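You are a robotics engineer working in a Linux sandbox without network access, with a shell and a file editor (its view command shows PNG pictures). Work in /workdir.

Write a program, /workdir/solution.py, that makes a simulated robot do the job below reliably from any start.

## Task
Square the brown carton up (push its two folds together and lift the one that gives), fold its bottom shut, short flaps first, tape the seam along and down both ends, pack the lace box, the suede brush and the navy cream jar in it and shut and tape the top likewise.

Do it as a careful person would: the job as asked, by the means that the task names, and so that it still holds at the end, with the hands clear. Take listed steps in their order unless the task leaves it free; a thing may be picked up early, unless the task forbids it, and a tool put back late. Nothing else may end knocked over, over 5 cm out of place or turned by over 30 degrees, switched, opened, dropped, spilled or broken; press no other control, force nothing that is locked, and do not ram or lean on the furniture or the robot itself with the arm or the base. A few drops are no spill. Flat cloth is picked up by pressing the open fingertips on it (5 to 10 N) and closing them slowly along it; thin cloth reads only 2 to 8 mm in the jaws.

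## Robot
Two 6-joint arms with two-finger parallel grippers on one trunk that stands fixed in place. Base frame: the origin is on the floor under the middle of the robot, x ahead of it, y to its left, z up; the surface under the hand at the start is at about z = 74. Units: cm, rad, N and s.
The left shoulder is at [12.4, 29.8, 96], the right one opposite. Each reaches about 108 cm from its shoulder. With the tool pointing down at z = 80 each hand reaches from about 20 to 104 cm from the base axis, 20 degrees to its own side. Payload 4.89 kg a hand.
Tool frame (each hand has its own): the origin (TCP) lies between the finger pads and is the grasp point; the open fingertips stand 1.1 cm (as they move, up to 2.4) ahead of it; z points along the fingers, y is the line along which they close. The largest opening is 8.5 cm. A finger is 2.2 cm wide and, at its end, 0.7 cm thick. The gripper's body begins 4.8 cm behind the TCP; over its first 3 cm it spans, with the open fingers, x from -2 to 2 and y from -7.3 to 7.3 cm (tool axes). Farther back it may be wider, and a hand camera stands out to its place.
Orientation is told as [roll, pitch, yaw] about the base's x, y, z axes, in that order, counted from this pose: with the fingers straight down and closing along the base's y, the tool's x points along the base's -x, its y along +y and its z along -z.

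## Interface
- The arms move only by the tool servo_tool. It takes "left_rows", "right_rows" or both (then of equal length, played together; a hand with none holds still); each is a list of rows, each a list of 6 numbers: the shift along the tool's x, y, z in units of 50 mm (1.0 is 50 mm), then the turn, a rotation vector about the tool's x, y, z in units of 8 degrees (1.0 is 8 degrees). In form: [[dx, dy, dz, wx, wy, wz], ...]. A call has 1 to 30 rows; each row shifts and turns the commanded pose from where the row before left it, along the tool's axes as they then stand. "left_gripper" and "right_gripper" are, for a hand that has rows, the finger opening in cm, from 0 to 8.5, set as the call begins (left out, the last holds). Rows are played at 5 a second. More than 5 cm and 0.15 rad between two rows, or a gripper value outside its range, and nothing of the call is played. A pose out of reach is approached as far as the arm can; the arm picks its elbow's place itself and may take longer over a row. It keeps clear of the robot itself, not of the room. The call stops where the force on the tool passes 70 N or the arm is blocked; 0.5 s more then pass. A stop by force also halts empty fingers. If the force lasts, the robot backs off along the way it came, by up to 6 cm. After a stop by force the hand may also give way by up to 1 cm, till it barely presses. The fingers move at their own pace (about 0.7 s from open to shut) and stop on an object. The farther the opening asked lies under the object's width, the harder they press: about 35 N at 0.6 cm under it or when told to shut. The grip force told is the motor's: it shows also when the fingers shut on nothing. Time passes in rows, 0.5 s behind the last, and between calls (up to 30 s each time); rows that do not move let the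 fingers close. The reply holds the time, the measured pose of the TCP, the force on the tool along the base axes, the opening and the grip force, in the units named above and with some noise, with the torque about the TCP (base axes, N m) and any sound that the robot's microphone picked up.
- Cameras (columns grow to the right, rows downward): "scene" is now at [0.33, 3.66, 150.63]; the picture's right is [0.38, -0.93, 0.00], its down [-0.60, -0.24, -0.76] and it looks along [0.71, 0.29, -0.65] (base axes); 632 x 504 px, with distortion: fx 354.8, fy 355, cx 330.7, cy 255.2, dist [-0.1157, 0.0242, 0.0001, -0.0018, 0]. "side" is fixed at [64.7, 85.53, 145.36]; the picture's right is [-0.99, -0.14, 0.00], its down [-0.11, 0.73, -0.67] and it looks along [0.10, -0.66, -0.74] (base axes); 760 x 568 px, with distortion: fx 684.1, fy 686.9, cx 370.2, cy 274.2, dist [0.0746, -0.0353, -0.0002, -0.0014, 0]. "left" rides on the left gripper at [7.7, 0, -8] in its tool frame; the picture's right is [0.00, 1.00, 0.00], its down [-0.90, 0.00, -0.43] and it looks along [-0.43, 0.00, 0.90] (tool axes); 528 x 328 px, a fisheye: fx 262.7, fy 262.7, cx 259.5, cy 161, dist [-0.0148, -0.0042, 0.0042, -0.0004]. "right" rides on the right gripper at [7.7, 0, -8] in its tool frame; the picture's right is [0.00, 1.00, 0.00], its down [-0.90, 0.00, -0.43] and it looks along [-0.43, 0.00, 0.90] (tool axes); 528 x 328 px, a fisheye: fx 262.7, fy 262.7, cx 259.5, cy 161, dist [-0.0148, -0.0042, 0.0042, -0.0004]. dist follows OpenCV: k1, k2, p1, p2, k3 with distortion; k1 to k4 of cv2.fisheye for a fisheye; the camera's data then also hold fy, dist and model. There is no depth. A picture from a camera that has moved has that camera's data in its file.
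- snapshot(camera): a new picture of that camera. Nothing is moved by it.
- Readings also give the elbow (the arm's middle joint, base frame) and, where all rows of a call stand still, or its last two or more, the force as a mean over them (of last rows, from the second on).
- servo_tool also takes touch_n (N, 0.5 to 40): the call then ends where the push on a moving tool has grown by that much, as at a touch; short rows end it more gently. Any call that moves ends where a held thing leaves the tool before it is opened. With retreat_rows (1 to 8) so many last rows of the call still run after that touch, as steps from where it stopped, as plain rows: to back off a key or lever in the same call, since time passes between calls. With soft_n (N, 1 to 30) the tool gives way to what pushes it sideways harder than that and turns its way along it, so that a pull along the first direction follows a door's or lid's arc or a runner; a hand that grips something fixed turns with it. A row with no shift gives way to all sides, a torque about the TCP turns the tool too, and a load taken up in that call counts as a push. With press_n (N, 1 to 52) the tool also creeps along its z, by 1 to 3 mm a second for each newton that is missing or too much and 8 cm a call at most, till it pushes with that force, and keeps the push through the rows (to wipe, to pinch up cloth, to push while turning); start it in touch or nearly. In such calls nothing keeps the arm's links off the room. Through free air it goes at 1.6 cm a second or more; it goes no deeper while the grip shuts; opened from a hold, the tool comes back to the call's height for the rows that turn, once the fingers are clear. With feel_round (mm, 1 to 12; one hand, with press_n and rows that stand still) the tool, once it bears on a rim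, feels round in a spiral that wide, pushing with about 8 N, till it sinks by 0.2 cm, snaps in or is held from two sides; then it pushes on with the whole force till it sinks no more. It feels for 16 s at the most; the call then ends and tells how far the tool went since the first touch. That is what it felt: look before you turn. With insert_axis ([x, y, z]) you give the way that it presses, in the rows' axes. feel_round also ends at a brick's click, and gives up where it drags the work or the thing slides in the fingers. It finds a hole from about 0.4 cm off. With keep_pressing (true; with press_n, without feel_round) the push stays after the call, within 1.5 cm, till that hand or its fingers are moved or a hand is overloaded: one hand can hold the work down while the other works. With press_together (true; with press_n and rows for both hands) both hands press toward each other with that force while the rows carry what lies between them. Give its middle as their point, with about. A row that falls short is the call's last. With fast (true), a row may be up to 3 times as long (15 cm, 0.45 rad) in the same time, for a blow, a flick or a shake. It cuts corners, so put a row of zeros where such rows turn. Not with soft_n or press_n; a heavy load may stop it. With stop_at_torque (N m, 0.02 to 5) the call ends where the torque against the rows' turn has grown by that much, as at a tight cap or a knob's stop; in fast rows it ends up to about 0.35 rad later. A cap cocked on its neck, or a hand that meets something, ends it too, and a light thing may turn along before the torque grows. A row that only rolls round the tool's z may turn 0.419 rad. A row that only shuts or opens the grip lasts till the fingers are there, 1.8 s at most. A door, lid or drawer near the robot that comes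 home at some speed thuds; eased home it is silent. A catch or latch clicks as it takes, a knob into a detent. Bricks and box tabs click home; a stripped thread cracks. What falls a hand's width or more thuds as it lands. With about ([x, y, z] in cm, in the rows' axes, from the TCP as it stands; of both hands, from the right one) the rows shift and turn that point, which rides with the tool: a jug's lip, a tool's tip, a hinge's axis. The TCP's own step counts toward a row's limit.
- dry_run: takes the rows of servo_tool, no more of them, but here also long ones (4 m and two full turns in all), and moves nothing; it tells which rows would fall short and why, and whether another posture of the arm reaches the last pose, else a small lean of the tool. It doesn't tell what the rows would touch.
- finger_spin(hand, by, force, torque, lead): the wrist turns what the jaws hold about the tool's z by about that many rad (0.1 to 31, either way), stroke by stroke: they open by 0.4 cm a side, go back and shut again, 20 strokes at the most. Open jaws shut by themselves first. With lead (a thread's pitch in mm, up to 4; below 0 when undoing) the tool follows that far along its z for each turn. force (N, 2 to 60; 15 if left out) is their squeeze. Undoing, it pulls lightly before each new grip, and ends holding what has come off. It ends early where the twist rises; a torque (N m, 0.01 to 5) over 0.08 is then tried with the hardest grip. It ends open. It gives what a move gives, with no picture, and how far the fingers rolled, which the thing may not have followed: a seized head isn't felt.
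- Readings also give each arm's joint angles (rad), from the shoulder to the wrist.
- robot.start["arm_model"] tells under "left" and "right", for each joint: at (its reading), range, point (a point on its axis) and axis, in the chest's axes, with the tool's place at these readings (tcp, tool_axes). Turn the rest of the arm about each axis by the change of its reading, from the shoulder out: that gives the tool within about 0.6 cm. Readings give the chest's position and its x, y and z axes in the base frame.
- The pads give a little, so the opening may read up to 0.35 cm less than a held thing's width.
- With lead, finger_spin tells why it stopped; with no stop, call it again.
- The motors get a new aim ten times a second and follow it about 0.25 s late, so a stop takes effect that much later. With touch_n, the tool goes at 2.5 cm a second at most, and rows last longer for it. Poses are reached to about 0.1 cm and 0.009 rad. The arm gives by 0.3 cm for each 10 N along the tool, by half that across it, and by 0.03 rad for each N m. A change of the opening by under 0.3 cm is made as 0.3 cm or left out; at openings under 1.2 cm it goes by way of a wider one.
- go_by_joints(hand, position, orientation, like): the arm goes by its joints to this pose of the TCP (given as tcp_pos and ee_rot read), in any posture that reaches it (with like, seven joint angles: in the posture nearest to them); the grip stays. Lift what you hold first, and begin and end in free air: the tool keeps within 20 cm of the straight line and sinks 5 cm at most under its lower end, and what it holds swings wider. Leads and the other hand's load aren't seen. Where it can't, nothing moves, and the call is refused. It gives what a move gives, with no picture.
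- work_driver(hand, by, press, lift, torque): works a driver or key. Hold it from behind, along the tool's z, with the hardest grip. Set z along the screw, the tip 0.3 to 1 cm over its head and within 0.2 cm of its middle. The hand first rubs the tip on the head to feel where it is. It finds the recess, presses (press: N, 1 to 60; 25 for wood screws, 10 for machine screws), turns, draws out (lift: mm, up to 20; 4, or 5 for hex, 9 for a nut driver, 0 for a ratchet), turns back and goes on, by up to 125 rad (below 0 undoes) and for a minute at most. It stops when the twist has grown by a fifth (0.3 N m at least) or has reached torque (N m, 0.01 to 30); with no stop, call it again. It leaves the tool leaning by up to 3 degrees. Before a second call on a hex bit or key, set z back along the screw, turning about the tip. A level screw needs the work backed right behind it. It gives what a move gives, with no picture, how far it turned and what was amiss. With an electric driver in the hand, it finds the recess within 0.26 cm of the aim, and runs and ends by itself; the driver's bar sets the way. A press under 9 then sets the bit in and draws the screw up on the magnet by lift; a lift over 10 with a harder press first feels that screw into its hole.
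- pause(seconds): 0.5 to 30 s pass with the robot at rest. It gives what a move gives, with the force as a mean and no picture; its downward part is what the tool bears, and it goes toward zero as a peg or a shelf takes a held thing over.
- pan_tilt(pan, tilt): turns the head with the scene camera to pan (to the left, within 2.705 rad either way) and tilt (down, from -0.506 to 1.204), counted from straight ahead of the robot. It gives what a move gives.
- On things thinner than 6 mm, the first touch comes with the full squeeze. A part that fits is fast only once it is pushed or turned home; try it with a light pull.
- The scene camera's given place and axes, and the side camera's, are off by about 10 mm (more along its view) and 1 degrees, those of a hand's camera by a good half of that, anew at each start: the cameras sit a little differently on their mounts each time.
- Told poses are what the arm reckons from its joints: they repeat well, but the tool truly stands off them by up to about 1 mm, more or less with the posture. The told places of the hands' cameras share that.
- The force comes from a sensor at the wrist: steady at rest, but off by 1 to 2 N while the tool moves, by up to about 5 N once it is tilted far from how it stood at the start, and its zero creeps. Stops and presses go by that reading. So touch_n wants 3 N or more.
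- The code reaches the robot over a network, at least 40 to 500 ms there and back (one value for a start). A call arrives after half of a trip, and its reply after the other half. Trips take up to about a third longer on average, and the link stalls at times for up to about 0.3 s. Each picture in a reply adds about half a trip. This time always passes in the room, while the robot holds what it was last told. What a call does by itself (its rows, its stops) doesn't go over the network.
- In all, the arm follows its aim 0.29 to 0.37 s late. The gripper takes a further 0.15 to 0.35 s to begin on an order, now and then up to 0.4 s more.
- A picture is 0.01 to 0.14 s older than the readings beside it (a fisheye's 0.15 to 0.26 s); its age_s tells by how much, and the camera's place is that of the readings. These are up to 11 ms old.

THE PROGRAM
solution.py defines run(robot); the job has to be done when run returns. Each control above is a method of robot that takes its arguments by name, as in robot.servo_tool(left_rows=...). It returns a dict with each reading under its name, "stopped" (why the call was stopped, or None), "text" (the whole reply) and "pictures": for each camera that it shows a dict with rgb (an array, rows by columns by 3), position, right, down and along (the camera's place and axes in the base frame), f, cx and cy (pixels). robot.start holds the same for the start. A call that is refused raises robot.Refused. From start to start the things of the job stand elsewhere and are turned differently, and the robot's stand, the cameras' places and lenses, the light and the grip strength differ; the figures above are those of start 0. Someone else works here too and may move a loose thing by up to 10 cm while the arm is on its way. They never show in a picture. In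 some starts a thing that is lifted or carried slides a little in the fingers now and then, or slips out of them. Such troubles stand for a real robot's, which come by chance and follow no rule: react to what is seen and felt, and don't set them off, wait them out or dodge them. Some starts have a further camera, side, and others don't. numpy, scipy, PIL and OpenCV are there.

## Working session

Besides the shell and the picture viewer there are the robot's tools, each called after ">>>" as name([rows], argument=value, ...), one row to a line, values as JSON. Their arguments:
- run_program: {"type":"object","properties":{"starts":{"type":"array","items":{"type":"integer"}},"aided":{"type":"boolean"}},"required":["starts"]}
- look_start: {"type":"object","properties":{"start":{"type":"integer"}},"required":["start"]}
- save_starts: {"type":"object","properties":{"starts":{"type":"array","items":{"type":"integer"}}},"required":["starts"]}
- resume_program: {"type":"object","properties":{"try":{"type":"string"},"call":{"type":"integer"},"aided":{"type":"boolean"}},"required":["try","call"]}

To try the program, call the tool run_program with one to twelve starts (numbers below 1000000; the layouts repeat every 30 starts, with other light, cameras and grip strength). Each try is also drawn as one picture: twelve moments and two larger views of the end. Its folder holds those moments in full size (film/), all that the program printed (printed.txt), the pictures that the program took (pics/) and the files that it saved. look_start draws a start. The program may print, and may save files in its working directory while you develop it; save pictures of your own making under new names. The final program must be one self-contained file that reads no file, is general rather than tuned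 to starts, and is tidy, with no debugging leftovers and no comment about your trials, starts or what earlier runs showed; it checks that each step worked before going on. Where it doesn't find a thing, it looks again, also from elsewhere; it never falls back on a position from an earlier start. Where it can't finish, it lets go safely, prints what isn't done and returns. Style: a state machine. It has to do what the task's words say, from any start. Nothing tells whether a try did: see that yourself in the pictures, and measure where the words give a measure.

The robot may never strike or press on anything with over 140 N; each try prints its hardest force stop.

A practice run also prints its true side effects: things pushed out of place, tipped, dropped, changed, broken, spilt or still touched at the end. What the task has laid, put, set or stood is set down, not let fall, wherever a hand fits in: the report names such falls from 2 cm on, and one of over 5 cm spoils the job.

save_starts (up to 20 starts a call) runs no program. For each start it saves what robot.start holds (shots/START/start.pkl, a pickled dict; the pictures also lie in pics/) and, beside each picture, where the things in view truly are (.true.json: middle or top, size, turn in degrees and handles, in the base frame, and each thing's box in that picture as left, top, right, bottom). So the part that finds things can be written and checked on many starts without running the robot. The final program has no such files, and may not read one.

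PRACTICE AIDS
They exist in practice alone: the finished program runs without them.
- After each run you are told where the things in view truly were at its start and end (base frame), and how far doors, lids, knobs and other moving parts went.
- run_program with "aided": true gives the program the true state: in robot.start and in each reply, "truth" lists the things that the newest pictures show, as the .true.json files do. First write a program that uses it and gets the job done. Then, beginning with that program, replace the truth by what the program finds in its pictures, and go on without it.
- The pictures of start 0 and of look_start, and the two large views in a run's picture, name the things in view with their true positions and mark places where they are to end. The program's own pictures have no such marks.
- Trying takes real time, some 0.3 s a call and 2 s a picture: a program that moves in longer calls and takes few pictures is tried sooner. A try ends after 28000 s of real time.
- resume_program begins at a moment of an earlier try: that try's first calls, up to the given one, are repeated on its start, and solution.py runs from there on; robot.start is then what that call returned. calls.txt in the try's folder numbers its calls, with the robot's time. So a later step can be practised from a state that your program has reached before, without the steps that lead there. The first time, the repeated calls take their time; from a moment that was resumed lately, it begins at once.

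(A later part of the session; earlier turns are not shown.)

>>> run_program(starts=[147,180,181,182,183,184,185,186,187,188,189,190], aided=false)

```text
start 147: the program ran to its end; ended at 831 s after 350 calls; force stops 0; side effects: none; picture: runs/066_start147/film.png
truly, at the start (base frame, cm): brown carton middle [77.1, 35.2, 74.2], turned -76.0 degrees; lace box middle [94.5, -1.2, 75.3], turned -2.0 degrees; brown carton inside top [72.7, 34.1, 82.8], turned -76.0 degrees; suede brush middle [78.5, -0.6, 76.1], turned 33.0 degrees; navy cream jar middle [67.9, 1.7, 76.1], turned -92.0 degrees; brown carton left bottom flap middle [67.5, 36.5, 74.9], turned to 0.0 degrees (shut 90.0, open 0.0); brown carton front bottom flap middle [68.0, 33.0, 74.2], turned to 0.0 degrees (shut 90.0, open 0.0); brown carton right bottom flap middle [73.2, 13.1, 74.5], turned to -0.0 degrees (shut 90.0, open 0.0); brown carton back bottom flap middle [72.0, 16.5, 75.2], turned to 0.0 degrees (shut 90.0, open 0.0); brown carton left wall middle [76.2, 38.6, 74.9], turned to 2.0 degrees (shut 90.0, open 0.0); brown carton back wall middle [81.1, 18.7, 75.2], turned to 178.0 degrees (shut 90.0, open 0.0); polishing cloth middle [86.1, -20.8, 76.1], its own corners [[80.2, -13.8, 74.2], [78.0, -23.5, 74.2], [93.2, -21.0, 74.2], [91.5, -9.5, 74.3]], 30% lying open; brown carton left top flap middle [85.0, 40.7, 74.9], turned to 0.0 degrees (shut 90.0, open 0.0); brown carton front top flap middle [86.2, 37.4, 74.2], turned to 0.0 degrees (shut 90.0, open 0.0)
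truly, at the end (base frame, cm): brown carton middle [82.7, 27.8, 79.2], turned -88.0 degrees; lace box middle [76.1, 31.5, 76.0], turned 2.0 degrees; brown carton inside top [74.0, 27.5, 74.8], turned -88.0 degrees; suede brush middle [76.5, 25.6, 76.5], turned 2.0 degrees; navy cream jar middle [68.9, 29.2, 76.6], turned -62.0 degrees; brown carton left top flap middle [73.6, 35.6, 83.3], turned to 98.1 degrees (shut 90.0, open 0.0); brown carton back top flap middle [69.7, 27.8, 84.3], turned to 90.5 degrees (shut 90.0, open 0.0); brown carton left wall middle [73.6, 39.9, 79.2], turned to 91.6 degrees (shut 90.0, open 0.0); brown carton back wall middle [65.3, 27.7, 79.2], turned to 88.4 degrees (shut 90.0, open 0.0); brown cream jar middle [72.4, -48.6, 76.9], turned 0.0 degrees; brown carton left bottom flap middle [73.6, 35.6, 74.5], turned to 89.7 degrees (shut 90.0, open 0.0)
truly, parts that move: brown carton left bottom flap turns from 90 (shut) to 0 (open) degrees: 0 at the start, 0 to 165.2 on the way, 89.7 at the end; brown carton front bottom flap turns from 90 (shut) to 0 (open) degrees: 0 at the start, -1.5 to 90.5 on the way, 90 at the end; brown carton right bottom flap turns from 90 (shut) to 0 (open) degrees: -0 at the start, -0 to 166.2 on the way, 89.7 at the end; brown carton back bottom flap turns from 90 (shut) to 0 (open) degrees: 0 at the start, -1.5 to 90.5 on the way, 90 at the end; brown carton left wall turns from 90 (shut) to 0 (open) degrees: 2 at the start, 2 to 135 on the way, 91.6 at the end; brown carton back wall turns from 90 (shut) to 0 (open) degrees: 178 at the start, 45 to 178 on the way, 88.4 at the end; brown carton left top flap turns from 90 (shut) to 0 (open) degrees: 0 at the start, 0 to 167.6 on the way, 98.1 at the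 end; brown carton front top flap turns from 90 (shut) to 0 (open) degrees: 0 at the start, -1.7 to 90.4 on the way, 90.3 at the end

start 180: the program ran to its end; ended at 896 s after 366 calls; force stops 0; side effects: none; picture: runs/066_start180/film.png
truly, at the start (base frame, cm): brown carton middle [82.3, 37.3, 74.2], turned -108.0 degrees; lace box middle [95.2, 12.1, 75.3], turned 95.0 degrees; brown carton inside top [78.1, 38.7, 82.8], turned -108.0 degrees; suede brush middle [81.3, 3.4, 76.0], turned -2.0 degrees; navy cream jar middle [65.3, 7.6, 76.1], turned 144.0 degrees; brown carton front bottom flap middle [73.4, 40.2, 74.2], turned to 0.0 degrees (shut 90.0, open 0.0); brown carton left bottom flap middle [74.8, 43.4, 74.9], turned to 0.0 degrees (shut 90.0, open 0.0); brown carton back bottom flap middle [68.2, 24.0, 75.2], turned to 0.0 degrees (shut 90.0, open 0.0); polishing cloth middle [81.1, -15.9, 76.1], its own corners [[75.2, -8.9, 74.2], [73.0, -18.5, 74.2], [88.2, -16.1, 74.2], [86.5, -4.6, 74.3]], 30% lying open; brown carton right bottom flap middle [67.5, 20.5, 74.5], turned to -0.0 degrees (shut 90.0, open 0.0); brown carton left wall middle [83.4, 40.7, 74.9], turned to 2.0 degrees (shut 90.0, open 0.0); brown carton back wall middle [77.2, 21.1, 75.2], turned to 178.0 degrees (shut 90.0, open 0.0); brown cream jar middle [67.4, -43.6, 76.9], turned 0.0 degrees
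truly, at the end (base frame, cm): brown carton middle [77.8, 31.9, 79.2], turned -88.0 degrees; lace box middle [71.4, 35.7, 76.0], turned -179.0 degrees; brown carton inside top [69.2, 31.7, 74.8], turned -88.0 degrees; suede brush middle [71.6, 29.7, 76.5], turned 1.0 degrees; navy cream jar middle [64.0, 33.3, 76.6], turned 175.0 degrees; brown carton left top flap middle [68.8, 39.8, 83.3], turned to 98.4 degrees (shut 90.0, open 0.0); brown carton back top flap middle [64.8, 32.0, 84.3], turned to 90.5 degrees (shut 90.0, open 0.0); brown carton left wall middle [68.8, 44.1, 79.2], turned to 91.6 degrees (shut 90.0, open 0.0); brown carton back wall middle [60.5, 31.9, 79.2], turned to 88.4 degrees (shut 90.0, open 0.0); brown cream jar middle [67.4, -43.6, 76.9], turned 0.0 degrees; brown carton front top flap middle [73.5, 31.8, 84.3], turned to 90.3 degrees (shut 90.0, open 0.0); brown carton left bottom flap middle [68.8, 39.8, 74.5], turned to 89.7 degrees (shut 90.0, open 0.0); brown carton back bottom flap middle [64.8, 32.0, 74.2], turned to 90.0 degrees (shut 90.0, open 0.0); black cream jar middle [75.2, -43.6, 76.9], turned 0.0 degrees; brown carton right top flap middle [69.5, 24.0, 83.5], turned to 95.5 degrees (shut 90.0, open 0.0); shine brush middle [71.2, -51.3, 76.8], turned 0.0 degrees
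truly, parts that move: brown carton front bottom flap turns from 90 (shut) to 0 (open) degrees: 0 at the start, -1.5 to 90.5 on the way, 90 at the end; brown carton left bottom flap turns from 90 (shut) to 0 (open) degrees: 0 at the start, 0 to 167.2 on the way, 89.7 at the end; brown carton back bottom flap turns from 90 (shut) to 0 (open) degrees: 0 at the start, -1.2 to 90.5 on the way, 90 at the end; brown carton right bottom flap turns from 90 (shut) to 0 (open) degrees: -0 at the start, -0 to 166 on the way, 89.7 at the end; brown carton left wall turns from 90 (shut) to 0 (open) degrees: 2 at the start, 2 to 135 on the way, 91.6 at the end; brown carton back wall turns from 90 (shut) to 0 (open) degrees: 178 at the start, 45 to 178 on the way, 88.4 at the end; brown carton back top flap turns from 90 (shut) to 0 (open) degrees: 0 at the start, -0.3 to 90.5 on the way, 90.5 at the end; brown carton front top flap turns from 90 (shut) to 0 (open) degrees: 0 at the start, -1.8 to 90.4 on the way, 90.3 at the end

start 181: the program ran to its end; ended at 1090 s after 416 calls; force stops 0; side effects: none; picture: runs/066_start181/film.png
truly, at the start (base frame, cm): brown carton middle [82.3, 36.0, 74.2], turned -90.0 degrees; lace box middle [98.7, -0.7, 75.4], turned 54.0 degrees; brown carton inside top [77.9, 36.0, 82.8], turned -90.0 degrees; suede brush middle [83.8, 0.2, 76.0], turned -24.0 degrees; navy cream jar middle [72.3, 1.3, 76.1], turned -90.0 degrees; brown carton left bottom flap middle [73.3, 39.5, 74.9], turned to 0.0 degrees (shut 90.0, open 0.0); brown carton front bottom flap middle [72.9, 36.0, 74.2], turned to 0.0 degrees (shut 90.0, open 0.0); brown carton left wall middle [82.3, 39.5, 74.9], turned to 2.0 degrees (shut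 90.0, open 0.0); brown carton back bottom flap middle [72.9, 19.0, 75.2], turned to 0.0 degrees (shut 90.0, open 0.0); brown carton right bottom flap middle [73.3, 15.5, 74.5], turned to -0.0 degrees (shut 90.0, open 0.0); red tape gun middle [87.2, 57.4, 76.9], turned 10.0 degrees; polishing cloth middle [86.1, -20.9, 76.1], its own corners [[80.2, -13.9, 74.2], [78.0, -23.5, 74.2], [93.2, -21.1, 74.2], [91.5, -9.6, 74.3]], 30% lying open; brown carton left top flap middle [91.3, 39.5, 74.9], turned to 0.0 degrees (shut 90.0, open 0.0); brown carton back wall middle [82.3, 19.0, 75.2], turned to 178.0 degrees (shut 90.0, open 0.0); brown carton front top flap middle [91.7, 36.0, 74.2], turned to 0.0 degrees (shut 90.0, open 0.0)
truly, at the end (base frame, cm): brown carton middle [82.4, 27.8, 79.2], turned -88.0 degrees; lace box middle [75.9, 31.6, 76.0], turned 2.0 degrees; brown carton inside top [73.8, 27.6, 74.8], turned -88.0 degrees; suede brush middle [76.0, 25.6, 76.5], turned 1.0 degrees; navy cream jar middle [68.7, 29.4, 76.6], turned 59.0 degrees; brown carton left top flap middle [73.4, 35.7, 83.2], turned to 99.0 degrees (shut 90.0, open 0.0); brown carton back top flap middle [69.4, 27.9, 84.3], turned to 90.5 degrees (shut 90.0, open 0.0); brown carton left wall middle [73.4, 40.0, 79.2], turned to 91.6 degrees (shut 90.0, open 0.0); brown carton back wall middle [65.1, 27.8, 79.2], turned to 88.4 degrees (shut 90.0, open 0.0); brown cream jar middle [72.4, -48.6, 76.9], turned 0.0 degrees; brown carton left bottom flap middle [73.4, 35.7, 74.5], turned to 89.7 degrees (shut 90.0, open 0.0)
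truly, parts that move: brown carton left bottom flap turns from 90 (shut) to 0 (open) degrees: 0 at the start, 0 to 166.8 on the way, 89.7 at the end; brown carton front bottom flap turns from 90 (shut) to 0 (open) degrees: 0 at the start, -1 to 90.5 on the way, 90 at the end; brown carton left wall turns from 90 (shut) to 0 (open) degrees: 2 at the start, 2 to 135 on the way, 91.6 at the end; brown carton back bottom flap turns from 90 (shut) to 0 (open) degrees: 0 at the start, -0.8 to 90.5 on the way, 90 at the end; brown carton right bottom flap turns from 90 (shut) to 0 (open) degrees: -0 at the start, -0 to 164.2 on the way, 89.7 at the end; brown carton left top flap turns from 90 (shut) to 0 (open) degrees: 0 at the start, 0 to 168.2 on the way, 99 at the end; brown carton back wall turns from 90 (shut) to 0 (open) degrees: 178 at the start, 45 to 178 on the way, 88.4 at the end; brown carton front top flap turns from 90 (shut) to 0 (open) degrees: 0 at the start, -1.7 to 90.5 on the way, 90.4 at the end

start 182: the program ran to its end; ended at 1022 s after 393 calls; force stops 0; side effects: none; picture: runs/066_start182/film.png
truly, at the start (base frame, cm): lace box middle [97.9, -2.3, 75.4], turned -88.0 degrees; brown carton inside top [81.2, 37.1, 82.8], turned -98.0 degrees; suede brush middle [87.3, -2.8, 76.1], turned 102.0 degrees; navy cream jar middle [75.1, 4.9, 76.1], turned -8.0 degrees; brown carton left bottom flap middle [77.2, 41.2, 74.9], turned to 0.0 degrees (shut 90.0, open 0.0); brown carton front bottom flap middle [76.3, 37.8, 74.2], turned to 0.0 degrees (shut 90.0, open 0.0); brown cream jar middle [72.4, -48.6, 76.9], turned 0.0 degrees; brown carton left wall middle [86.1, 40.0, 74.9], turned to 2.0 degrees (shut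 90.0, open 0.0); shine brush middle [76.2, -56.3, 76.8], turned 0.0 degrees; red tape gun middle [90.4, 60.8, 76.9], turned 4.0 degrees; brown carton back bottom flap middle [74.0, 20.9, 75.2], turned to 0.0 degrees (shut 90.0, open 0.0); black cream jar middle [80.2, -48.6, 76.9], turned 0.0 degrees
truly, at the end (base frame, cm): brown carton middle [83.6, 28.4, 79.2], turned -85.0 degrees; lace box middle [76.9, 31.9, 76.0], turned 4.0 degrees; brown carton inside top [74.9, 27.6, 74.8], turned -85.0 degrees; suede brush middle [77.5, 25.9, 76.5], turned -176.0 degrees; navy cream jar middle [69.8, 29.0, 76.6], turned 52.0 degrees; brown carton left top flap middle [74.1, 35.8, 83.3], turned to 98.5 degrees (shut 90.0, open 0.0); brown carton left wall middle [73.9, 40.0, 79.2], turned to 91.6 degrees (shut 90.0, open 0.0); brown carton back top flap middle [70.6, 27.8, 84.3], turned to 90.5 degrees (shut 90.0, open 0.0); brown carton back wall middle [66.2, 27.4, 79.2], turned to 88.4 degrees (shut 90.0, open 0.0); brown cream jar middle [72.4, -48.6, 76.9], turned 0.0 degrees
truly, parts that move: brown carton left bottom flap turns from 90 (shut) to 0 (open) degrees: 0 at the start, 0 to 167.4 on the way, 89.7 at the end; brown carton front bottom flap turns from 90 (shut) to 0 (open) degrees: 0 at the start, -1.5 to 90.5 on the way, 90 at the end; brown carton left wall turns from 90 (shut) to 0 (open) degrees: 2 at the start, 2 to 135 on the way, 91.6 at the end; brown carton back bottom flap turns from 90 (shut) to 0 (open) degrees: 0 at the start, -1.4 to 90.5 on the way, 90 at the end; brown carton right bottom flap turns from 90 (shut) to 0 (open) degrees: -0 at the start, -0 to 163.2 on the way, 89.7 at the end; brown carton right wall turns from 90 (shut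) to 0 (open) degrees: 2 at the start, 2 to 135 on the way, 91.6 at the end; brown carton back wall turns from 90 (shut) to 0 (open) degrees: 178 at the start, 45 to 178 on the way, 88.4 at the end; brown carton right top flap turns from 90 (shut) to 0 (open) degrees: -0 at the start, -0 to 164.2 on the way, 96.6 at the end

start 183: the program ran to its end; ended at 985 s after 360 calls; force stops 0; side effects: none; picture: runs/066_start183/film.png
truly, at the start (base frame, cm): lace box middle [94.8, -1.2, 75.4], turned 107.0 degrees; brown carton inside top [77.9, 36.0, 82.8], turned -90.0 degrees; suede brush middle [83.3, 1.3, 76.0], turned -2.0 degrees; navy cream jar middle [70.8, -0.4, 76.1], turned 89.0 degrees; brown carton left bottom flap middle [73.3, 39.5, 74.9], turned to 0.0 degrees (shut 90.0, open 0.0); brown carton front bottom flap middle [72.9, 36.0, 74.2], turned to 0.0 degrees (shut 90.0, open 0.0); brown carton right bottom flap middle [73.3, 15.5, 74.5], turned to -0.0 degrees (shut 90.0, open 0.0); brown carton back bottom flap middle [72.9, 19.0, 75.2], turned to 0.0 degrees (shut 90.0, open 0.0); brown carton left wall middle [82.3, 39.5, 74.9], turned to 2.0 degrees (shut 90.0, open 0.0); brown carton right wall middle [82.3, 15.4, 74.5], turned to 2.0 degrees (shut 90.0, open 0.0)
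truly, at the end (base frame, cm): brown carton middle [82.9, 27.4, 79.2], turned -89.0 degrees; lace box middle [76.5, 31.1, 76.0], turned 1.0 degrees; brown carton inside top [74.3, 27.2, 74.8], turned -89.0 degrees; suede brush middle [76.8, 25.1, 76.5], turned 1.0 degrees; navy cream jar middle [69.0, 28.8, 76.6], turned -153.0 degrees; brown carton left top flap middle [74.0, 35.3, 83.3], turned to 98.7 degrees (shut 90.0, open 0.0); brown carton back top flap middle [69.9, 27.5, 84.3], turned to 90.5 degrees (shut 90.0, open 0.0); brown carton left wall middle [74.0, 39.6, 79.2], turned to 91.3 degrees (shut 90.0, open 0.0); brown carton back wall middle [65.6, 27.4, 79.2], turned to 88.7 degrees (shut 90.0, open 0.0); brown cream jar middle [72.4, -48.6, 76.9], turned 0.0 degrees
truly, parts that move: brown carton left bottom flap turns from 90 (shut) to 0 (open) degrees: 0 at the start, 0 to 166.1 on the way, 89.7 at the end; brown carton front bottom flap turns from 90 (shut) to 0 (open) degrees: 0 at the start, -1.5 to 90.5 on the way, 90 at the end; brown carton right bottom flap turns from 90 (shut) to 0 (open) degrees: -0 at the start, -0 to 163.7 on the way, 89.7 at the end; brown carton back bottom flap turns from 90 (shut) to 0 (open) degrees: 0 at the start, -1.1 to 90.5 on the way, 90 at the end; brown carton left wall turns from 90 (shut) to 0 (open) degrees: 2 at the start, 2 to 135 on the way, 91.3 at the end; brown carton right wall turns from 90 (shut) to 0 (open) degrees: 2 at the start, 2 to 135 on the way, 91.3 at the end; brown carton back wall turns from 90 (shut) to 0 (open) degrees: 178 at the start, 45 to 178 on the way, 88.7 at the end; brown carton right top flap turns from 90 (shut) to 0 (open) degrees: -0 at the start, -0 to 161.4 on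 the way, 96.3 at the end

start 184: the program ran to its end; ended at 1351 s after 485 calls; force stops 0; side effects: tape gun on the floor; picture: runs/066_start184/film.png
truly, at the start (base frame, cm): lace box middle [98.9, 9.0, 75.3], turned -53.0 degrees; brown carton inside top [71.5, 32.5, 82.8], turned -89.0 degrees; suede brush middle [82.1, 1.3, 76.0], turned -9.0 degrees; navy cream jar middle [69.9, -0.3, 76.1], turned 156.0 degrees; brown carton right bottom flap middle [67.4, 11.9, 74.5], turned to -0.0 degrees (shut 90.0, open 0.0); brown carton back bottom flap middle [66.9, 15.4, 75.2], turned to 0.0 degrees (shut 90.0, open 0.0); brown carton right wall middle [76.4, 12.1, 74.5], turned to 2.0 degrees (shut 90.0, open 0.0); brown carton left bottom flap middle [66.9, 35.9, 74.9], turned to 0.0 degrees (shut 90.0, open 0.0); brown carton back wall middle [76.3, 15.6, 75.2], turned to 178.0 degrees (shut 90.0, open 0.0); brown carton front bottom flap middle [66.6, 32.4, 74.2], turned to 0.0 degrees (shut 90.0, open 0.0); brown carton left wall middle [75.9, 36.1, 74.9], turned to 2.0 degrees (shut 90.0, open 0.0); brown carton right top flap middle [85.4, 12.3, 74.5], turned to -0.0 degrees (shut 90.0, open 0.0); brown carton back top flap middle [85.7, 15.8, 75.2], turned to 0.0 degrees (shut 90.0, open 0.0); polishing cloth middle [86.1, -20.8, 76.1], its own corners [[80.2, -13.8, 74.2], [78.0, -23.5, 74.2], [93.2, -21.0, 74.2], [91.5, -9.5, 74.3]], 30% lying open; brown carton left top flap middle [84.9, 36.3, 74.9], turned to 0.0 degrees (shut 90.0, open 0.0)
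truly, at the end (base frame, cm): brown carton middle [82.7, 27.6, 79.2], turned -90.0 degrees; lace box middle [76.6, 31.3, 76.0], turned 1.0 degrees; brown carton inside top [74.0, 27.5, 74.8], turned -90.0 degrees; suede brush middle [76.4, 25.3, 76.5], turned 1.0 degrees; navy cream jar middle [68.8, 29.0, 76.6], turned -176.0 degrees; brown carton left top flap middle [74.0, 35.4, 83.3], turned to 98.2 degrees (shut 90.0, open 0.0); brown carton back top flap middle [69.7, 27.5, 84.3], turned to 90.6 degrees (shut 90.0, open 0.0); brown carton left wall middle [74.0, 39.7, 79.2], turned to 89.7 degrees (shut 90.0, open 0.0); brown carton back wall middle [65.3, 27.4, 79.2], turned to 90.3 degrees (shut 90.0, open 0.0); brown cream jar middle [72.4, -48.6, 76.9], turned 0.0 degrees
truly, parts that move: brown carton right bottom flap turns from 90 (shut) to 0 (open) degrees: -0 at the start, -0 to 163.9 on the way, 89.7 at the end; brown carton back bottom flap turns from 90 (shut) to 0 (open) degrees: 0 at the start, -1.2 to 90.7 on the way, 90 at the end; brown carton right wall turns from 90 (shut) to 0 (open) degrees: 2 at the start, 2 to 135 on the way, 89.7 at the end; brown carton left bottom flap turns from 90 (shut) to 0 (open) degrees: 0 at the start, 0 to 166.3 on the way, 89.7 at the end; brown carton back wall turns from 90 (shut) to 0 (open) degrees: 178 at the start, 45 to 178 on the way, 90.3 at the end; brown carton front bottom flap turns from 90 (shut) to 0 (open) degrees: 0 at the start, -1.4 to 90.7 on the way, 90 at the end; brown carton left wall turns from 90 (shut) to 0 (open) degrees: 2 at the start, 2 to 135 on the way, 89.7 at the end; brown carton right top flap turns from 90 (shut) to 0 (open) degrees: -0 at the start, -0 to 163 on the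 way, 96.9 at the end

start 185: the program ran to its end; ended at 970 s after 390 calls; force stops 0; side effects: none; picture: runs/066_start185/film.png
truly, at the start (base frame, cm): brown carton middle [76.7, 35.5, 74.2], turned -62.0 degrees; lace box middle [100.8, 3.9, 75.3], turned 35.0 degrees; brown carton inside top [72.8, 33.4, 82.8], turned -62.0 degrees; suede brush middle [89.1, 6.2, 76.0], turned 18.0 degrees; navy cream jar middle [72.8, -0.7, 76.1], turned -126.0 degrees; brown carton left bottom flap middle [67.1, 34.4, 74.9], turned to 0.0 degrees (shut 90.0, open 0.0); brown carton front bottom flap middle [68.4, 31.1, 74.2], turned to 0.0 degrees (shut 90.0, open 0.0); brown carton left wall middle [75.1, 38.6, 74.9], turned to 2.0 degrees (shut 90.0, open 0.0); brown carton left top flap middle [83.1, 42.8, 74.9], turned to 0.0 degrees (shut 90.0, open 0.0); brown carton front top flap middle [85.1, 39.9, 74.2], turned to 0.0 degrees (shut 90.0, open 0.0); polishing cloth middle [86.1, -20.9, 76.1], its own corners [[80.2, -13.9, 74.2], [78.0, -23.5, 74.2], [93.2, -21.1, 74.2], [91.5, -9.6, 74.3]], 30% lying open; brown carton right bottom flap middle [78.3, 13.2, 74.5], turned to -0.0 degrees (shut 90.0, open 0.0); brown carton back bottom flap middle [76.3, 16.1, 75.2], turned to 0.0 degrees (shut 90.0, open 0.0); red tape gun middle [88.6, 59.5, 76.9], turned 13.0 degrees
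truly, at the end (base frame, cm): brown carton middle [82.9, 28.1, 79.2], turned -88.0 degrees; lace box middle [76.7, 31.8, 76.0], turned -178.0 degrees; brown carton inside top [74.2, 27.9, 74.8], turned -88.0 degrees; suede brush middle [76.6, 26.0, 76.5], turned 2.0 degrees; navy cream jar middle [69.4, 29.5, 76.6], turned -89.0 degrees; brown carton left top flap middle [73.9, 36.0, 83.3], turned to 98.4 degrees (shut 90.0, open 0.0); brown carton back top flap middle [69.8, 28.2, 84.3], turned to 90.5 degrees (shut 90.0, open 0.0); brown carton left wall middle [73.8, 40.3, 79.2], turned to 91.4 degrees (shut 90.0, open 0.0); brown carton back wall middle [65.5, 28.0, 79.2], turned to 88.6 degrees (shut 90.0, open 0.0); brown cream jar middle [72.4, -48.6, 76.9], turned 0.0 degrees; brown carton left bottom flap middle [73.9, 35.9, 74.5], turned to 89.7 degrees (shut 90.0, open 0.0)
truly, parts that move: brown carton left bottom flap turns from 90 (shut) to 0 (open) degrees: 0 at the start, 0 to 167.1 on the way, 89.7 at the end; brown carton front bottom flap turns from 90 (shut) to 0 (open) degrees: 0 at the start, -1.5 to 90.5 on the way, 90 at the end; brown carton left wall turns from 90 (shut) to 0 (open) degrees: 2 at the start, 2 to 135 on the way, 91.4 at the end; brown carton left top flap turns from 90 (shut) to 0 (open) degrees: 0 at the start, 0 to 168.1 on the way, 98.4 at the end; brown carton front top flap turns from 90 (shut) to 0 (open) degrees: 0 at the start, -1.8 to 90.5 on the way, 90.4 at the end; brown carton right bottom flap turns from 90 (shut) to 0 (open) degrees: -0 at the start, -0 to 164 on the way, 89.7 at the end; brown carton back bottom flap turns from 90 (shut) to 0 (open) degrees: 0 at the start, -1.4 to 90.6 on the way, 90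 at the end; brown carton back wall turns from 90 (shut) to 0 (open) degrees: 178 at the start, 45 to 178 on the way, 88.6 at the end

start 186: the program ran to its end; ended at 980 s after 367 calls; force stops 0; side effects: none; picture: runs/066_start186/film.png
truly, at the start (base frame, cm): lace box middle [93.6, 0.6, 75.4], turned 112.0 degrees; brown carton inside top [72.9, 36.0, 82.8], turned -90.0 degrees; suede brush middle [79.8, 2.4, 76.0], turned 34.0 degrees; navy cream jar middle [63.6, -1.4, 76.1], turned -18.0 degrees; polishing cloth middle [81.1, -20.9, 76.1], its own corners [[75.2, -13.9, 74.2], [73.0, -23.5, 74.2], [88.2, -21.1, 74.2], [86.5, -9.6, 74.3]], 30% lying open; brown carton left bottom flap middle [68.3, 39.5, 74.9], turned to 0.0 degrees (shut 90.0, open 0.0); brown carton front bottom flap middle [67.9, 36.0, 74.2], turned to 0.0 degrees (shut 90.0, open 0.0); brown carton right bottom flap middle [68.3, 15.5, 74.5], turned to -0.0 degrees (shut 90.0, open 0.0); brown carton back bottom flap middle [67.9, 19.0, 75.2], turned to 0.0 degrees (shut 90.0, open 0.0); brown carton left wall middle [77.3, 39.5, 74.9], turned to 2.0 degrees (shut 90.0, open 0.0); brown carton right wall middle [77.3, 15.4, 74.5], turned to 2.0 degrees (shut 90.0, open 0.0); brown carton back wall middle [77.3, 19.0, 75.2], turned to 178.0 degrees (shut 90.0, open 0.0); red tape gun middle [82.2, 57.4, 76.9], turned 10.0 degrees
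truly, at the end (base frame, cm): brown carton middle [78.1, 29.3, 79.2], turned -88.0 degrees; brown carton inside top [69.4, 29.0, 74.8], turned -88.0 degrees; suede brush middle [71.8, 27.2, 76.5], turned 2.0 degrees; navy cream jar middle [64.3, 30.5, 76.6], turned 84.0 degrees; brown carton left top flap middle [69.0, 37.2, 83.3], turned to 97.7 degrees (shut 90.0, open 0.0); brown carton back top flap middle [65.0, 29.4, 84.3], turned to 90.4 degrees (shut 90.0, open 0.0); brown carton left wall middle [68.9, 41.4, 79.2], turned to 91.8 degrees (shut 90.0, open 0.0); brown carton back wall middle [60.7, 29.2, 79.2], turned to 88.2 degrees (shut 90.0, open 0.0); brown cream jar middle [67.4, -48.6, 76.9], turned 0.0 degrees; brown carton left bottom flap middle [69.0, 37.1, 74.5], turned to 89.7 degrees (shut 90.0, open 0.0); brown carton front top flap middle [73.8, 29.2, 84.3], turned to 90.3 degrees (shut 90.0, open 0.0); brown carton back bottom flap middle [65.0, 29.4, 74.2], turned to 90.0 degrees (shut 90.0, open 0.0); black cream jar middle [75.2, -48.6, 76.9], turned 0.0 degrees; brown carton right top flap middle [69.9, 21.4, 83.4], turned to 96.4 degrees (shut 90.0, open 0.0)
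truly, parts that move: brown carton left bottom flap turns from 90 (shut) to 0 (open) degrees: 0 at the start, 0 to 165.5 on the way, 89.7 at the end; brown carton front bottom flap turns from 90 (shut) to 0 (open) degrees: 0 at the start, -1.2 to 90.5 on the way, 90 at the end; brown carton right bottom flap turns from 90 (shut) to 0 (open) degrees: -0 at the start, -0 to 163.8 on the way, 89.7 at the end; brown carton back bottom flap turns from 90 (shut) to 0 (open) degrees: 0 at the start, -0.5 to 90.4 on the way, 90 at the end; brown carton left wall turns from 90 (shut) to 0 (open) degrees: 2 at the start, 2 to 135 on the way, 91.8 at the end; brown carton right wall turns from 90 (shut) to 0 (open) degrees: 2 at the start, 2 to 92.1 on the way, 91.8 at the end; brown carton back wall turns from 90 (shut) to 0 (open) degrees: 178 at the start, 45 to 178 on the way, 88.2 at the end; brown carton back top flap turns from 90 (shut) to 0 (open) degrees: 0 at the start, -0.1 to 90.5 on the way, 90.4 at the end

start 187: the program ran to its end; ended at 1087 s after 428 calls; force stops 0; side effects: none; picture: runs/066_start187/film.png
truly, at the start (base frame, cm): brown carton middle [84.6, 35.2, 74.2], turned -93.0 degrees; lace box middle [104.8, 4.1, 75.3], turned -177.0 degrees; brown carton inside top [80.2, 35.4, 82.8], turned -93.0 degrees; suede brush middle [88.3, 0.3, 76.0], turned 3.0 degrees; navy cream jar middle [77.2, 3.2, 76.1], turned -24.0 degrees; brown carton left bottom flap middle [75.8, 39.2, 74.9], turned to 0.0 degrees (shut 90.0, open 0.0); brown carton front bottom flap middle [75.3, 35.7, 74.2], turned to 0.0 degrees (shut 90.0, open 0.0); polishing cloth middle [91.1, -20.9, 76.1], its own corners [[85.2, -13.9, 74.2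], [83.0, -23.6, 74.2], [98.2, -21.1, 74.2], [96.5, -9.6, 74.3]], 30% lying open; brown carton left wall middle [84.8, 38.7, 74.9], turned to 2.0 degrees (shut 90.0, open 0.0); brown carton back bottom flap middle [74.3, 18.8, 75.2], turned to 0.0 degrees (shut 90.0, open 0.0); brown carton right bottom flap middle [74.5, 15.2, 74.5], turned to -0.0 degrees (shut 90.0, open 0.0); brown cream jar middle [77.4, -48.6, 76.9], turned 0.0 degrees
truly, at the end (base frame, cm): brown carton middle [87.6, 22.2, 79.2], turned -89.0 degrees; lace box middle [81.4, 25.4, 76.0], turned -180.0 degrees; brown carton inside top [78.9, 22.1, 74.8], turned -89.0 degrees; suede brush middle [81.4, 19.9, 76.5], turned 0.0 degrees; navy cream jar middle [74.1, 23.4, 76.4], turned -5.0 degrees
truly, parts that move: brown carton left bottom flap turns from 90 (shut) to 0 (open) degrees: 0 at the start, 0 to 167.8 on the way, 89.7 at the end; brown carton front bottom flap turns from 90 (shut) to 0 (open) degrees: 0 at the start, -1.1 to 90.6 on the way, 90 at the end; brown carton left wall turns from 90 (shut) to 0 (open) degrees: 2 at the start, 2 to 135 on the way, 90.6 at the end; brown carton back bottom flap turns from 90 (shut) to 0 (open) degrees: 0 at the start, -0.5 to 90.7 on the way, 90 at the end; brown carton right bottom flap turns from 90 (shut) to 0 (open) degrees: -0 at the start, -0 to 163.7 on the way, 89.7 at the end; brown carton back wall turns from 90 (shut) to 0 (open) degrees: 178 at the start, 45 to 178 on the way, 89.4 at the end; brown carton back top flap turns from 90 (shut) to 0 (open) degrees: 0 at the start, -0.1 to 90.6 on the way, 90.6 at the end; brown carton front top flap turns from 90 (shut) to 0 (open) degrees: 0 at the start, -1.7 to 90.5 on the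 way, 90.4 at the end

start 188: the program ran to its end; ended at 893 s after 357 calls; force stops 0; side effects: none; picture: runs/066_start188/film.png
truly, at the start (base frame, cm): lace box middle [99.9, 2.7, 75.3], turned 168.0 degrees; brown carton inside top [77.9, 36.0, 82.8], turned -90.0 degrees; suede brush middle [80.0, 1.8, 76.0], turned -154.0 degrees; navy cream jar middle [70.7, -2.7, 76.2], turned 80.0 degrees; brown carton left bottom flap middle [73.3, 39.5, 74.9], turned to 0.0 degrees (shut 90.0, open 0.0); brown carton front bottom flap middle [72.9, 36.0, 74.2], turned to 0.0 degrees (shut 90.0, open 0.0); brown carton right bottom flap middle [73.3, 15.5, 74.5], turned to -0.0 degrees (shut 90.0, open 0.0); brown carton left wall middle [82.3, 39.5, 74.9], turned to 2.0 degrees (shut 90.0, open 0.0); brown carton back bottom flap middle [72.9, 19.0, 75.2], turned to 0.0 degrees (shut 90.0, open 0.0); polishing cloth middle [86.1, -20.9, 76.1], its own corners [[80.2, -13.9, 74.2], [78.0, -23.5, 74.2], [93.2, -21.1, 74.2], [91.5, -9.6, 74.3]], 30% lying open; brown carton right wall middle [82.3, 15.4, 74.5], turned to 2.0 degrees (shut 90.0, open 0.0); red tape gun middle [87.2, 57.4, 76.9], turned 10.0 degrees; brown carton back wall middle [82.3, 19.0, 75.2], turned to 178.0 degrees (shut 90.0, open 0.0)
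truly, at the end (base frame, cm): brown carton middle [82.5, 27.5, 79.2], turned -88.0 degrees; lace box middle [76.0, 31.2, 76.0], turned -179.0 degrees; brown carton inside top [73.8, 27.1, 74.8], turned -88.0 degrees; suede brush middle [76.2, 25.3, 76.5], turned -178.0 degrees; navy cream jar middle [68.9, 28.8, 76.6], turned 109.0 degrees; brown carton left top flap middle [73.3, 35.3, 83.3], turned to 97.9 degrees (shut 90.0, open 0.0); brown carton left wall middle [73.3, 39.6, 79.2], turned to 91.9 degrees (shut 90.0, open 0.0); brown carton back top flap middle [69.4, 27.5, 84.3], turned to 90.4 degrees (shut 90.0, open 0.0); brown carton back wall middle [65.1, 27.4, 79.2], turned to 88.1 degrees (shut 90.0, open 0.0); brown cream jar middle [72.4, -48.6, 76.9], turned 0.0 degrees; brown carton left bottom flap middle [73.3, 35.3, 74.5], turned to 89.7 degrees (shut 90.0, open 0.0)
truly, parts that move: brown carton left bottom flap turns from 90 (shut) to 0 (open) degrees: 0 at the start, 0 to 166.4 on the way, 89.7 at the end; brown carton front bottom flap turns from 90 (shut) to 0 (open) degrees: 0 at the start, -1.5 to 90.4 on the way, 90 at the end; brown carton right bottom flap turns from 90 (shut) to 0 (open) degrees: -0 at the start, -0 to 166.1 on the way, 89.7 at the end; brown carton left wall turns from 90 (shut) to 0 (open) degrees: 2 at the start, 2 to 135 on the way, 91.9 at the end; brown carton back bottom flap turns from 90 (shut) to 0 (open) degrees: 0 at the start, -1.5 to 90.5 on the way, 90 at the end; brown carton right wall turns from 90 (shut) to 0 (open) degrees: 2 at the start, 2 to 135 on the way, 91.9 at the end; brown carton back wall turns from 90 (shut) to 0 (open) degrees: 178 at the start, 45 to 178 on the way, 88.1 at the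 end; brown carton right top flap turns from 90 (shut) to 0 (open) degrees: -0 at the start, -0 to 162.5 on the way, 95.8 at the end

start 189: the program ran to its end; ended at 993 s after 372 calls; force stops 0; side effects: none; picture: runs/066_start189/film.png
truly, at the start (base frame, cm): lace box middle [98.3, 6.7, 75.3], turned -159.0 degrees; brown carton inside top [82.3, 38.1, 82.8], turned -85.0 degrees; suede brush middle [86.1, 2.3, 76.0], turned -98.0 degrees; navy cream jar middle [73.9, 2.9, 76.1], turned 39.0 degrees; brown carton left bottom flap middle [77.5, 41.2, 74.9], turned to 0.0 degrees (shut 90.0, open 0.0); brown carton front bottom flap middle [77.4, 37.7, 74.2], turned to 0.0 degrees (shut 90.0, open 0.0); brown carton left wall middle [86.4, 42.0, 74.9], turned to 2.0 degrees (shut 90.0, open 0.0); brown carton right bottom flap middle [79.4, 17.3, 74.5], turned to -0.0 degrees (shut 90.0, open 0.0); brown carton back bottom flap middle [78.8, 20.8, 75.2], turned to 0.0 degrees (shut 90.0, open 0.0)
truly, at the end (base frame, cm): brown carton middle [87.9, 22.2, 79.2], turned -88.0 degrees; lace box middle [81.5, 26.0, 76.0], turned -179.0 degrees; brown carton inside top [79.2, 22.0, 74.8], turned -88.0 degrees; suede brush middle [81.6, 20.1, 76.5], turned 1.0 degrees; navy cream jar middle [74.3, 23.9, 76.6], turned 82.0 degrees
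truly, parts that move: brown carton left bottom flap turns from 90 (shut) to 0 (open) degrees: 0 at the start, 0 to 166.5 on the way, 89.7 at the end; brown carton front bottom flap turns from 90 (shut) to 0 (open) degrees: 0 at the start, -1.5 to 90.4 on the way, 90 at the end; brown carton left wall turns from 90 (shut) to 0 (open) degrees: 2 at the start, 2 to 135 on the way, 91.7 at the end; brown carton right bottom flap turns from 90 (shut) to 0 (open) degrees: -0 at the start, -0 to 163.8 on the way, 89.7 at the end; brown carton back bottom flap turns from 90 (shut) to 0 (open) degrees: 0 at the start, -1 to 90.5 on the way, 90 at the end; brown carton right wall turns from 90 (shut) to 0 (open) degrees: 2 at the start, 2 to 135 on the way, 91.7 at the end; brown carton back wall turns from 90 (shut) to 0 (open) degrees: 178 at the start, 45 to 178 on the way, 88.3 at the end; brown carton right top flap turns from 90 (shut) to 0 (open) degrees: -0 at the start, -0 to 161.3 on the way, 95 at the end

start 190: the program ran to its end; ended at 888 s after 352 calls; force stops 0; side effects: none; picture: runs/066_start190/film.png
truly, at the start (base frame, cm): brown carton middle [81.1, 35.4, 74.2], turned -105.0 degrees; lace box middle [93.4, 0.5, 75.4], turned 130.0 degrees; brown carton inside top [76.8, 36.6, 82.8], turned -105.0 degrees; suede brush middle [81.7, -1.8, 76.1], turned -157.0 degrees; navy cream jar middle [71.7, 2.8, 76.1], turned -104.0 degrees; brown carton left bottom flap middle [73.4, 41.2, 74.9], turned to 0.0 degrees (shut 90.0, open 0.0); brown carton front bottom flap middle [72.1, 37.9, 74.2], turned to 0.0 degrees (shut 90.0, open 0.0); polishing cloth middle [86.1, -20.9, 76.1], its own corners [[80.2, -13.9, 74.2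], [78.0, -23.5, 74.2], [93.2, -21.1, 74.2], [91.5, -9.6, 74.3]], 30% lying open; brown carton right bottom flap middle [67.0, 18.0, 74.5], turned to -0.0 degrees (shut 90.0, open 0.0); brown carton right wall middle [75.6, 15.6, 74.5], turned to 2.0 degrees (shut 90.0, open 0.0); brown carton back bottom flap middle [67.5, 21.5, 75.2], turned to 0.0 degrees (shut 90.0, open 0.0); brown carton back wall middle [76.6, 19.0, 75.2], turned to 178.0 degrees (shut 90.0, open 0.0); brown carton right top flap middle [84.3, 13.2, 74.5], turned to -0.0 degrees (shut 90.0, open 0.0); brown carton left wall middle [82.0, 38.8, 74.9], turned to 2.0 degrees (shut 90.0, open 0.0); brown carton back top flap middle [85.6, 16.5, 75.2], turned to 0.0 degrees (shut 90.0, open 0.0)
truly, at the end (base frame, cm): brown carton middle [83.0, 27.6, 79.2], turned -89.0 degrees; lace box middle [76.6, 30.8, 76.0], turned -180.0 degrees; brown carton inside top [74.3, 27.3, 74.8], turned -89.0 degrees; suede brush middle [76.8, 25.4, 76.5], turned -179.0 degrees; navy cream jar middle [69.2, 28.9, 76.6], turned -92.0 degrees; brown carton left top flap middle [74.0, 35.5, 83.3], turned to 98.4 degrees (shut 90.0, open 0.0); brown carton back top flap middle [69.9, 27.7, 84.3], turned to 90.5 degrees (shut 90.0, open 0.0); brown carton left wall middle [74.0, 39.8, 79.2], turned to 91.6 degrees (shut 90.0, open 0.0); brown carton back wall middle [65.6, 27.6, 79.2], turned to 88.4 degrees (shut 90.0, open 0.0); brown cream jar middle [72.4, -48.6, 76.9], turned 0.0 degrees
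truly, parts that move: brown carton left bottom flap turns from 90 (shut) to 0 (open) degrees: 0 at the start, 0 to 167.3 on the way, 89.7 at the end; brown carton front bottom flap turns from 90 (shut) to 0 (open) degrees: 0 at the start, -1.5 to 90.5 on the way, 90 at the end; brown carton right bottom flap turns from 90 (shut) to 0 (open) degrees: -0 at the start, -0 to 164 on the way, 89.7 at the end; brown carton right wall turns from 90 (shut) to 0 (open) degrees: 2 at the start, 2 to 92.1 on the way, 91.6 at the end; brown carton back bottom flap turns from 90 (shut) to 0 (open) degrees: 0 at the start, -1.5 to 90.5 on the way, 90 at the end; brown carton back wall turns from 90 (shut) to 0 (open) degrees: 178 at the start, 45 to 178 on the way, 88.4 at the end; brown carton right top flap turns from 90 (shut) to 0 (open) degrees: -0 at the start, -0 to 163.7 on the way, 96.5 at the end; brown carton left wall turns from 90 (shut) to 0 (open) degrees: 2 at the start, 2 to 135 on the way, 91.6 at the end
```

```bash
cd /workdir; for r in runs/066_*; do echo "== $r: $(grep -v '^\[' $r/log.txt | cut -c1-150 | tr '\n' '|' | cut -c1-900)"; done; cat runs/066_start184/log.txt | cut -c1-200 | tail -40
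```

```text
== runs/066_start147: All done.|
== runs/066_start180: All done.|
== runs/066_start181: All done.|
== runs/066_start182: All done.|
== runs/066_start183: All done.|
== runs/066_start184: tape: the tape gun has turned in the fingers|return_gun: the tape gun has slipped out of the fingers|return_gun: the tape gun has slipped out of the fingers|return_gun: the tape gun is not found|return_gun: the tape gun is not found|return_gun: the tape gun is not found|return_gun: the tape gun is not found|return_gun: the tape gun is not found|return_gun: the tape gun is not found|Not done: fold the top shut, tape the top|
== runs/066_start185: gather: the lace box is no longer where it was|All done.|
== runs/066_start186: All done.|
== runs/066_start187: gather: the fingers meet something beside the navy cream jar|gather: the navy cream jar has slipped out of the fingers|All done.|
== runs/066_start188: All done.|
== runs/066_start189: All done.|
== runs/066_start190: All done.|
[77 t206 cpu14] short_flaps bottom open (74.3,27.6,0.0) 
[85 t231 cpu15] long_flaps bottom half shut (74.5,27.7,0.4) 
[102 t278 cpu16] take_gun bottom shut (74.4,27.7,1.7) 
[113 t302 cpu17] tape bottom shut (75.1,28.7,3.2) 
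[154 t393 cpu18] return_gun bottom shut (75.1,28.7,3.2) 
[163 t415 cpu20] inspect bottom shut (75.1,28.7,3.2) 
[174 t445 cpu22] lay_over bottom shut (75.1,28.7,2.9) 
[183 t475 cpu22] set_upright on its side (66.6,27.6,0.0) 
[192 t504 cpu23] pack top open (74.3,27.6,0.0) 
[209 t557 cpu26] pack top open (74.5,27.6,0.2) 
[224 t604 cpu27] pack top open (74.5,27.6,0.1) 
[241 t660 cpu30] pack top open (74.5,27.6,0.1) 
[243 t662 cpu33] short_flaps top open (74.5,27.6,0.1) 
[252 t696 cpu34] long_flaps top half shut (74.5,27.6,0.1) 
[271 t747 cpu35] take_gun top shut (74.4,27.6,0.2) 
[282 t771 cpu36] tape top shut (74.1,27.6,0.6) 
tape: the tape gun has turned in the fingers
[292 t806 cpu42] take_gun top shut (74.1,27.6,0.6) 
[292 t806 cpu42] return_gun top shut (74.1,27.6,0.6) 
[294 t809 cpu43] take_gun top shut (74.1,27.6,0.6) 
[308 t841 cpu44] tape top shut (74.1,27.6,0.7) 
[350 t936 cpu49] return_gun top shut (74.1,27.6,0.7) 
return_gun: the tape gun has slipped out of the fingers
[352 t947 cpu50] return_gun top shut (74.1,27.6,0.7) 
return_gun: the tape gun has slipped out of the fingers
[363 t1001 cpu53] return_gun top shut (74.1,27.6,0.7) 
return_gun: the tape gun is not found
[385 t1065 cpu66] return_gun top shut (74.1,27.6,0.7) 
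return_gun: the tape gun is not found
[405 t1123 cpu80] return_gun top shut (74.1,27.6,0.7) 
return_gun: the tape gun is not found
[425 t1177 cpu90] return_gun top shut (74.1,27.6,0.7) 
return_gun: the tape gun is not found
[445 t1236 cpu105] return_gun top shut (74.1,27.6,0.7) 
return_gun: the tape gun is not found
[465 t1294 cpu118] return_gun top shut (74.1,27.6,0.7) 
return_gun: the tape gun is not found
[485 t1350 cpu131] finish top shut (74.1,27.6,0.7) 
Not done: fold the top shut, tape the top
[485 t1350] end 
```

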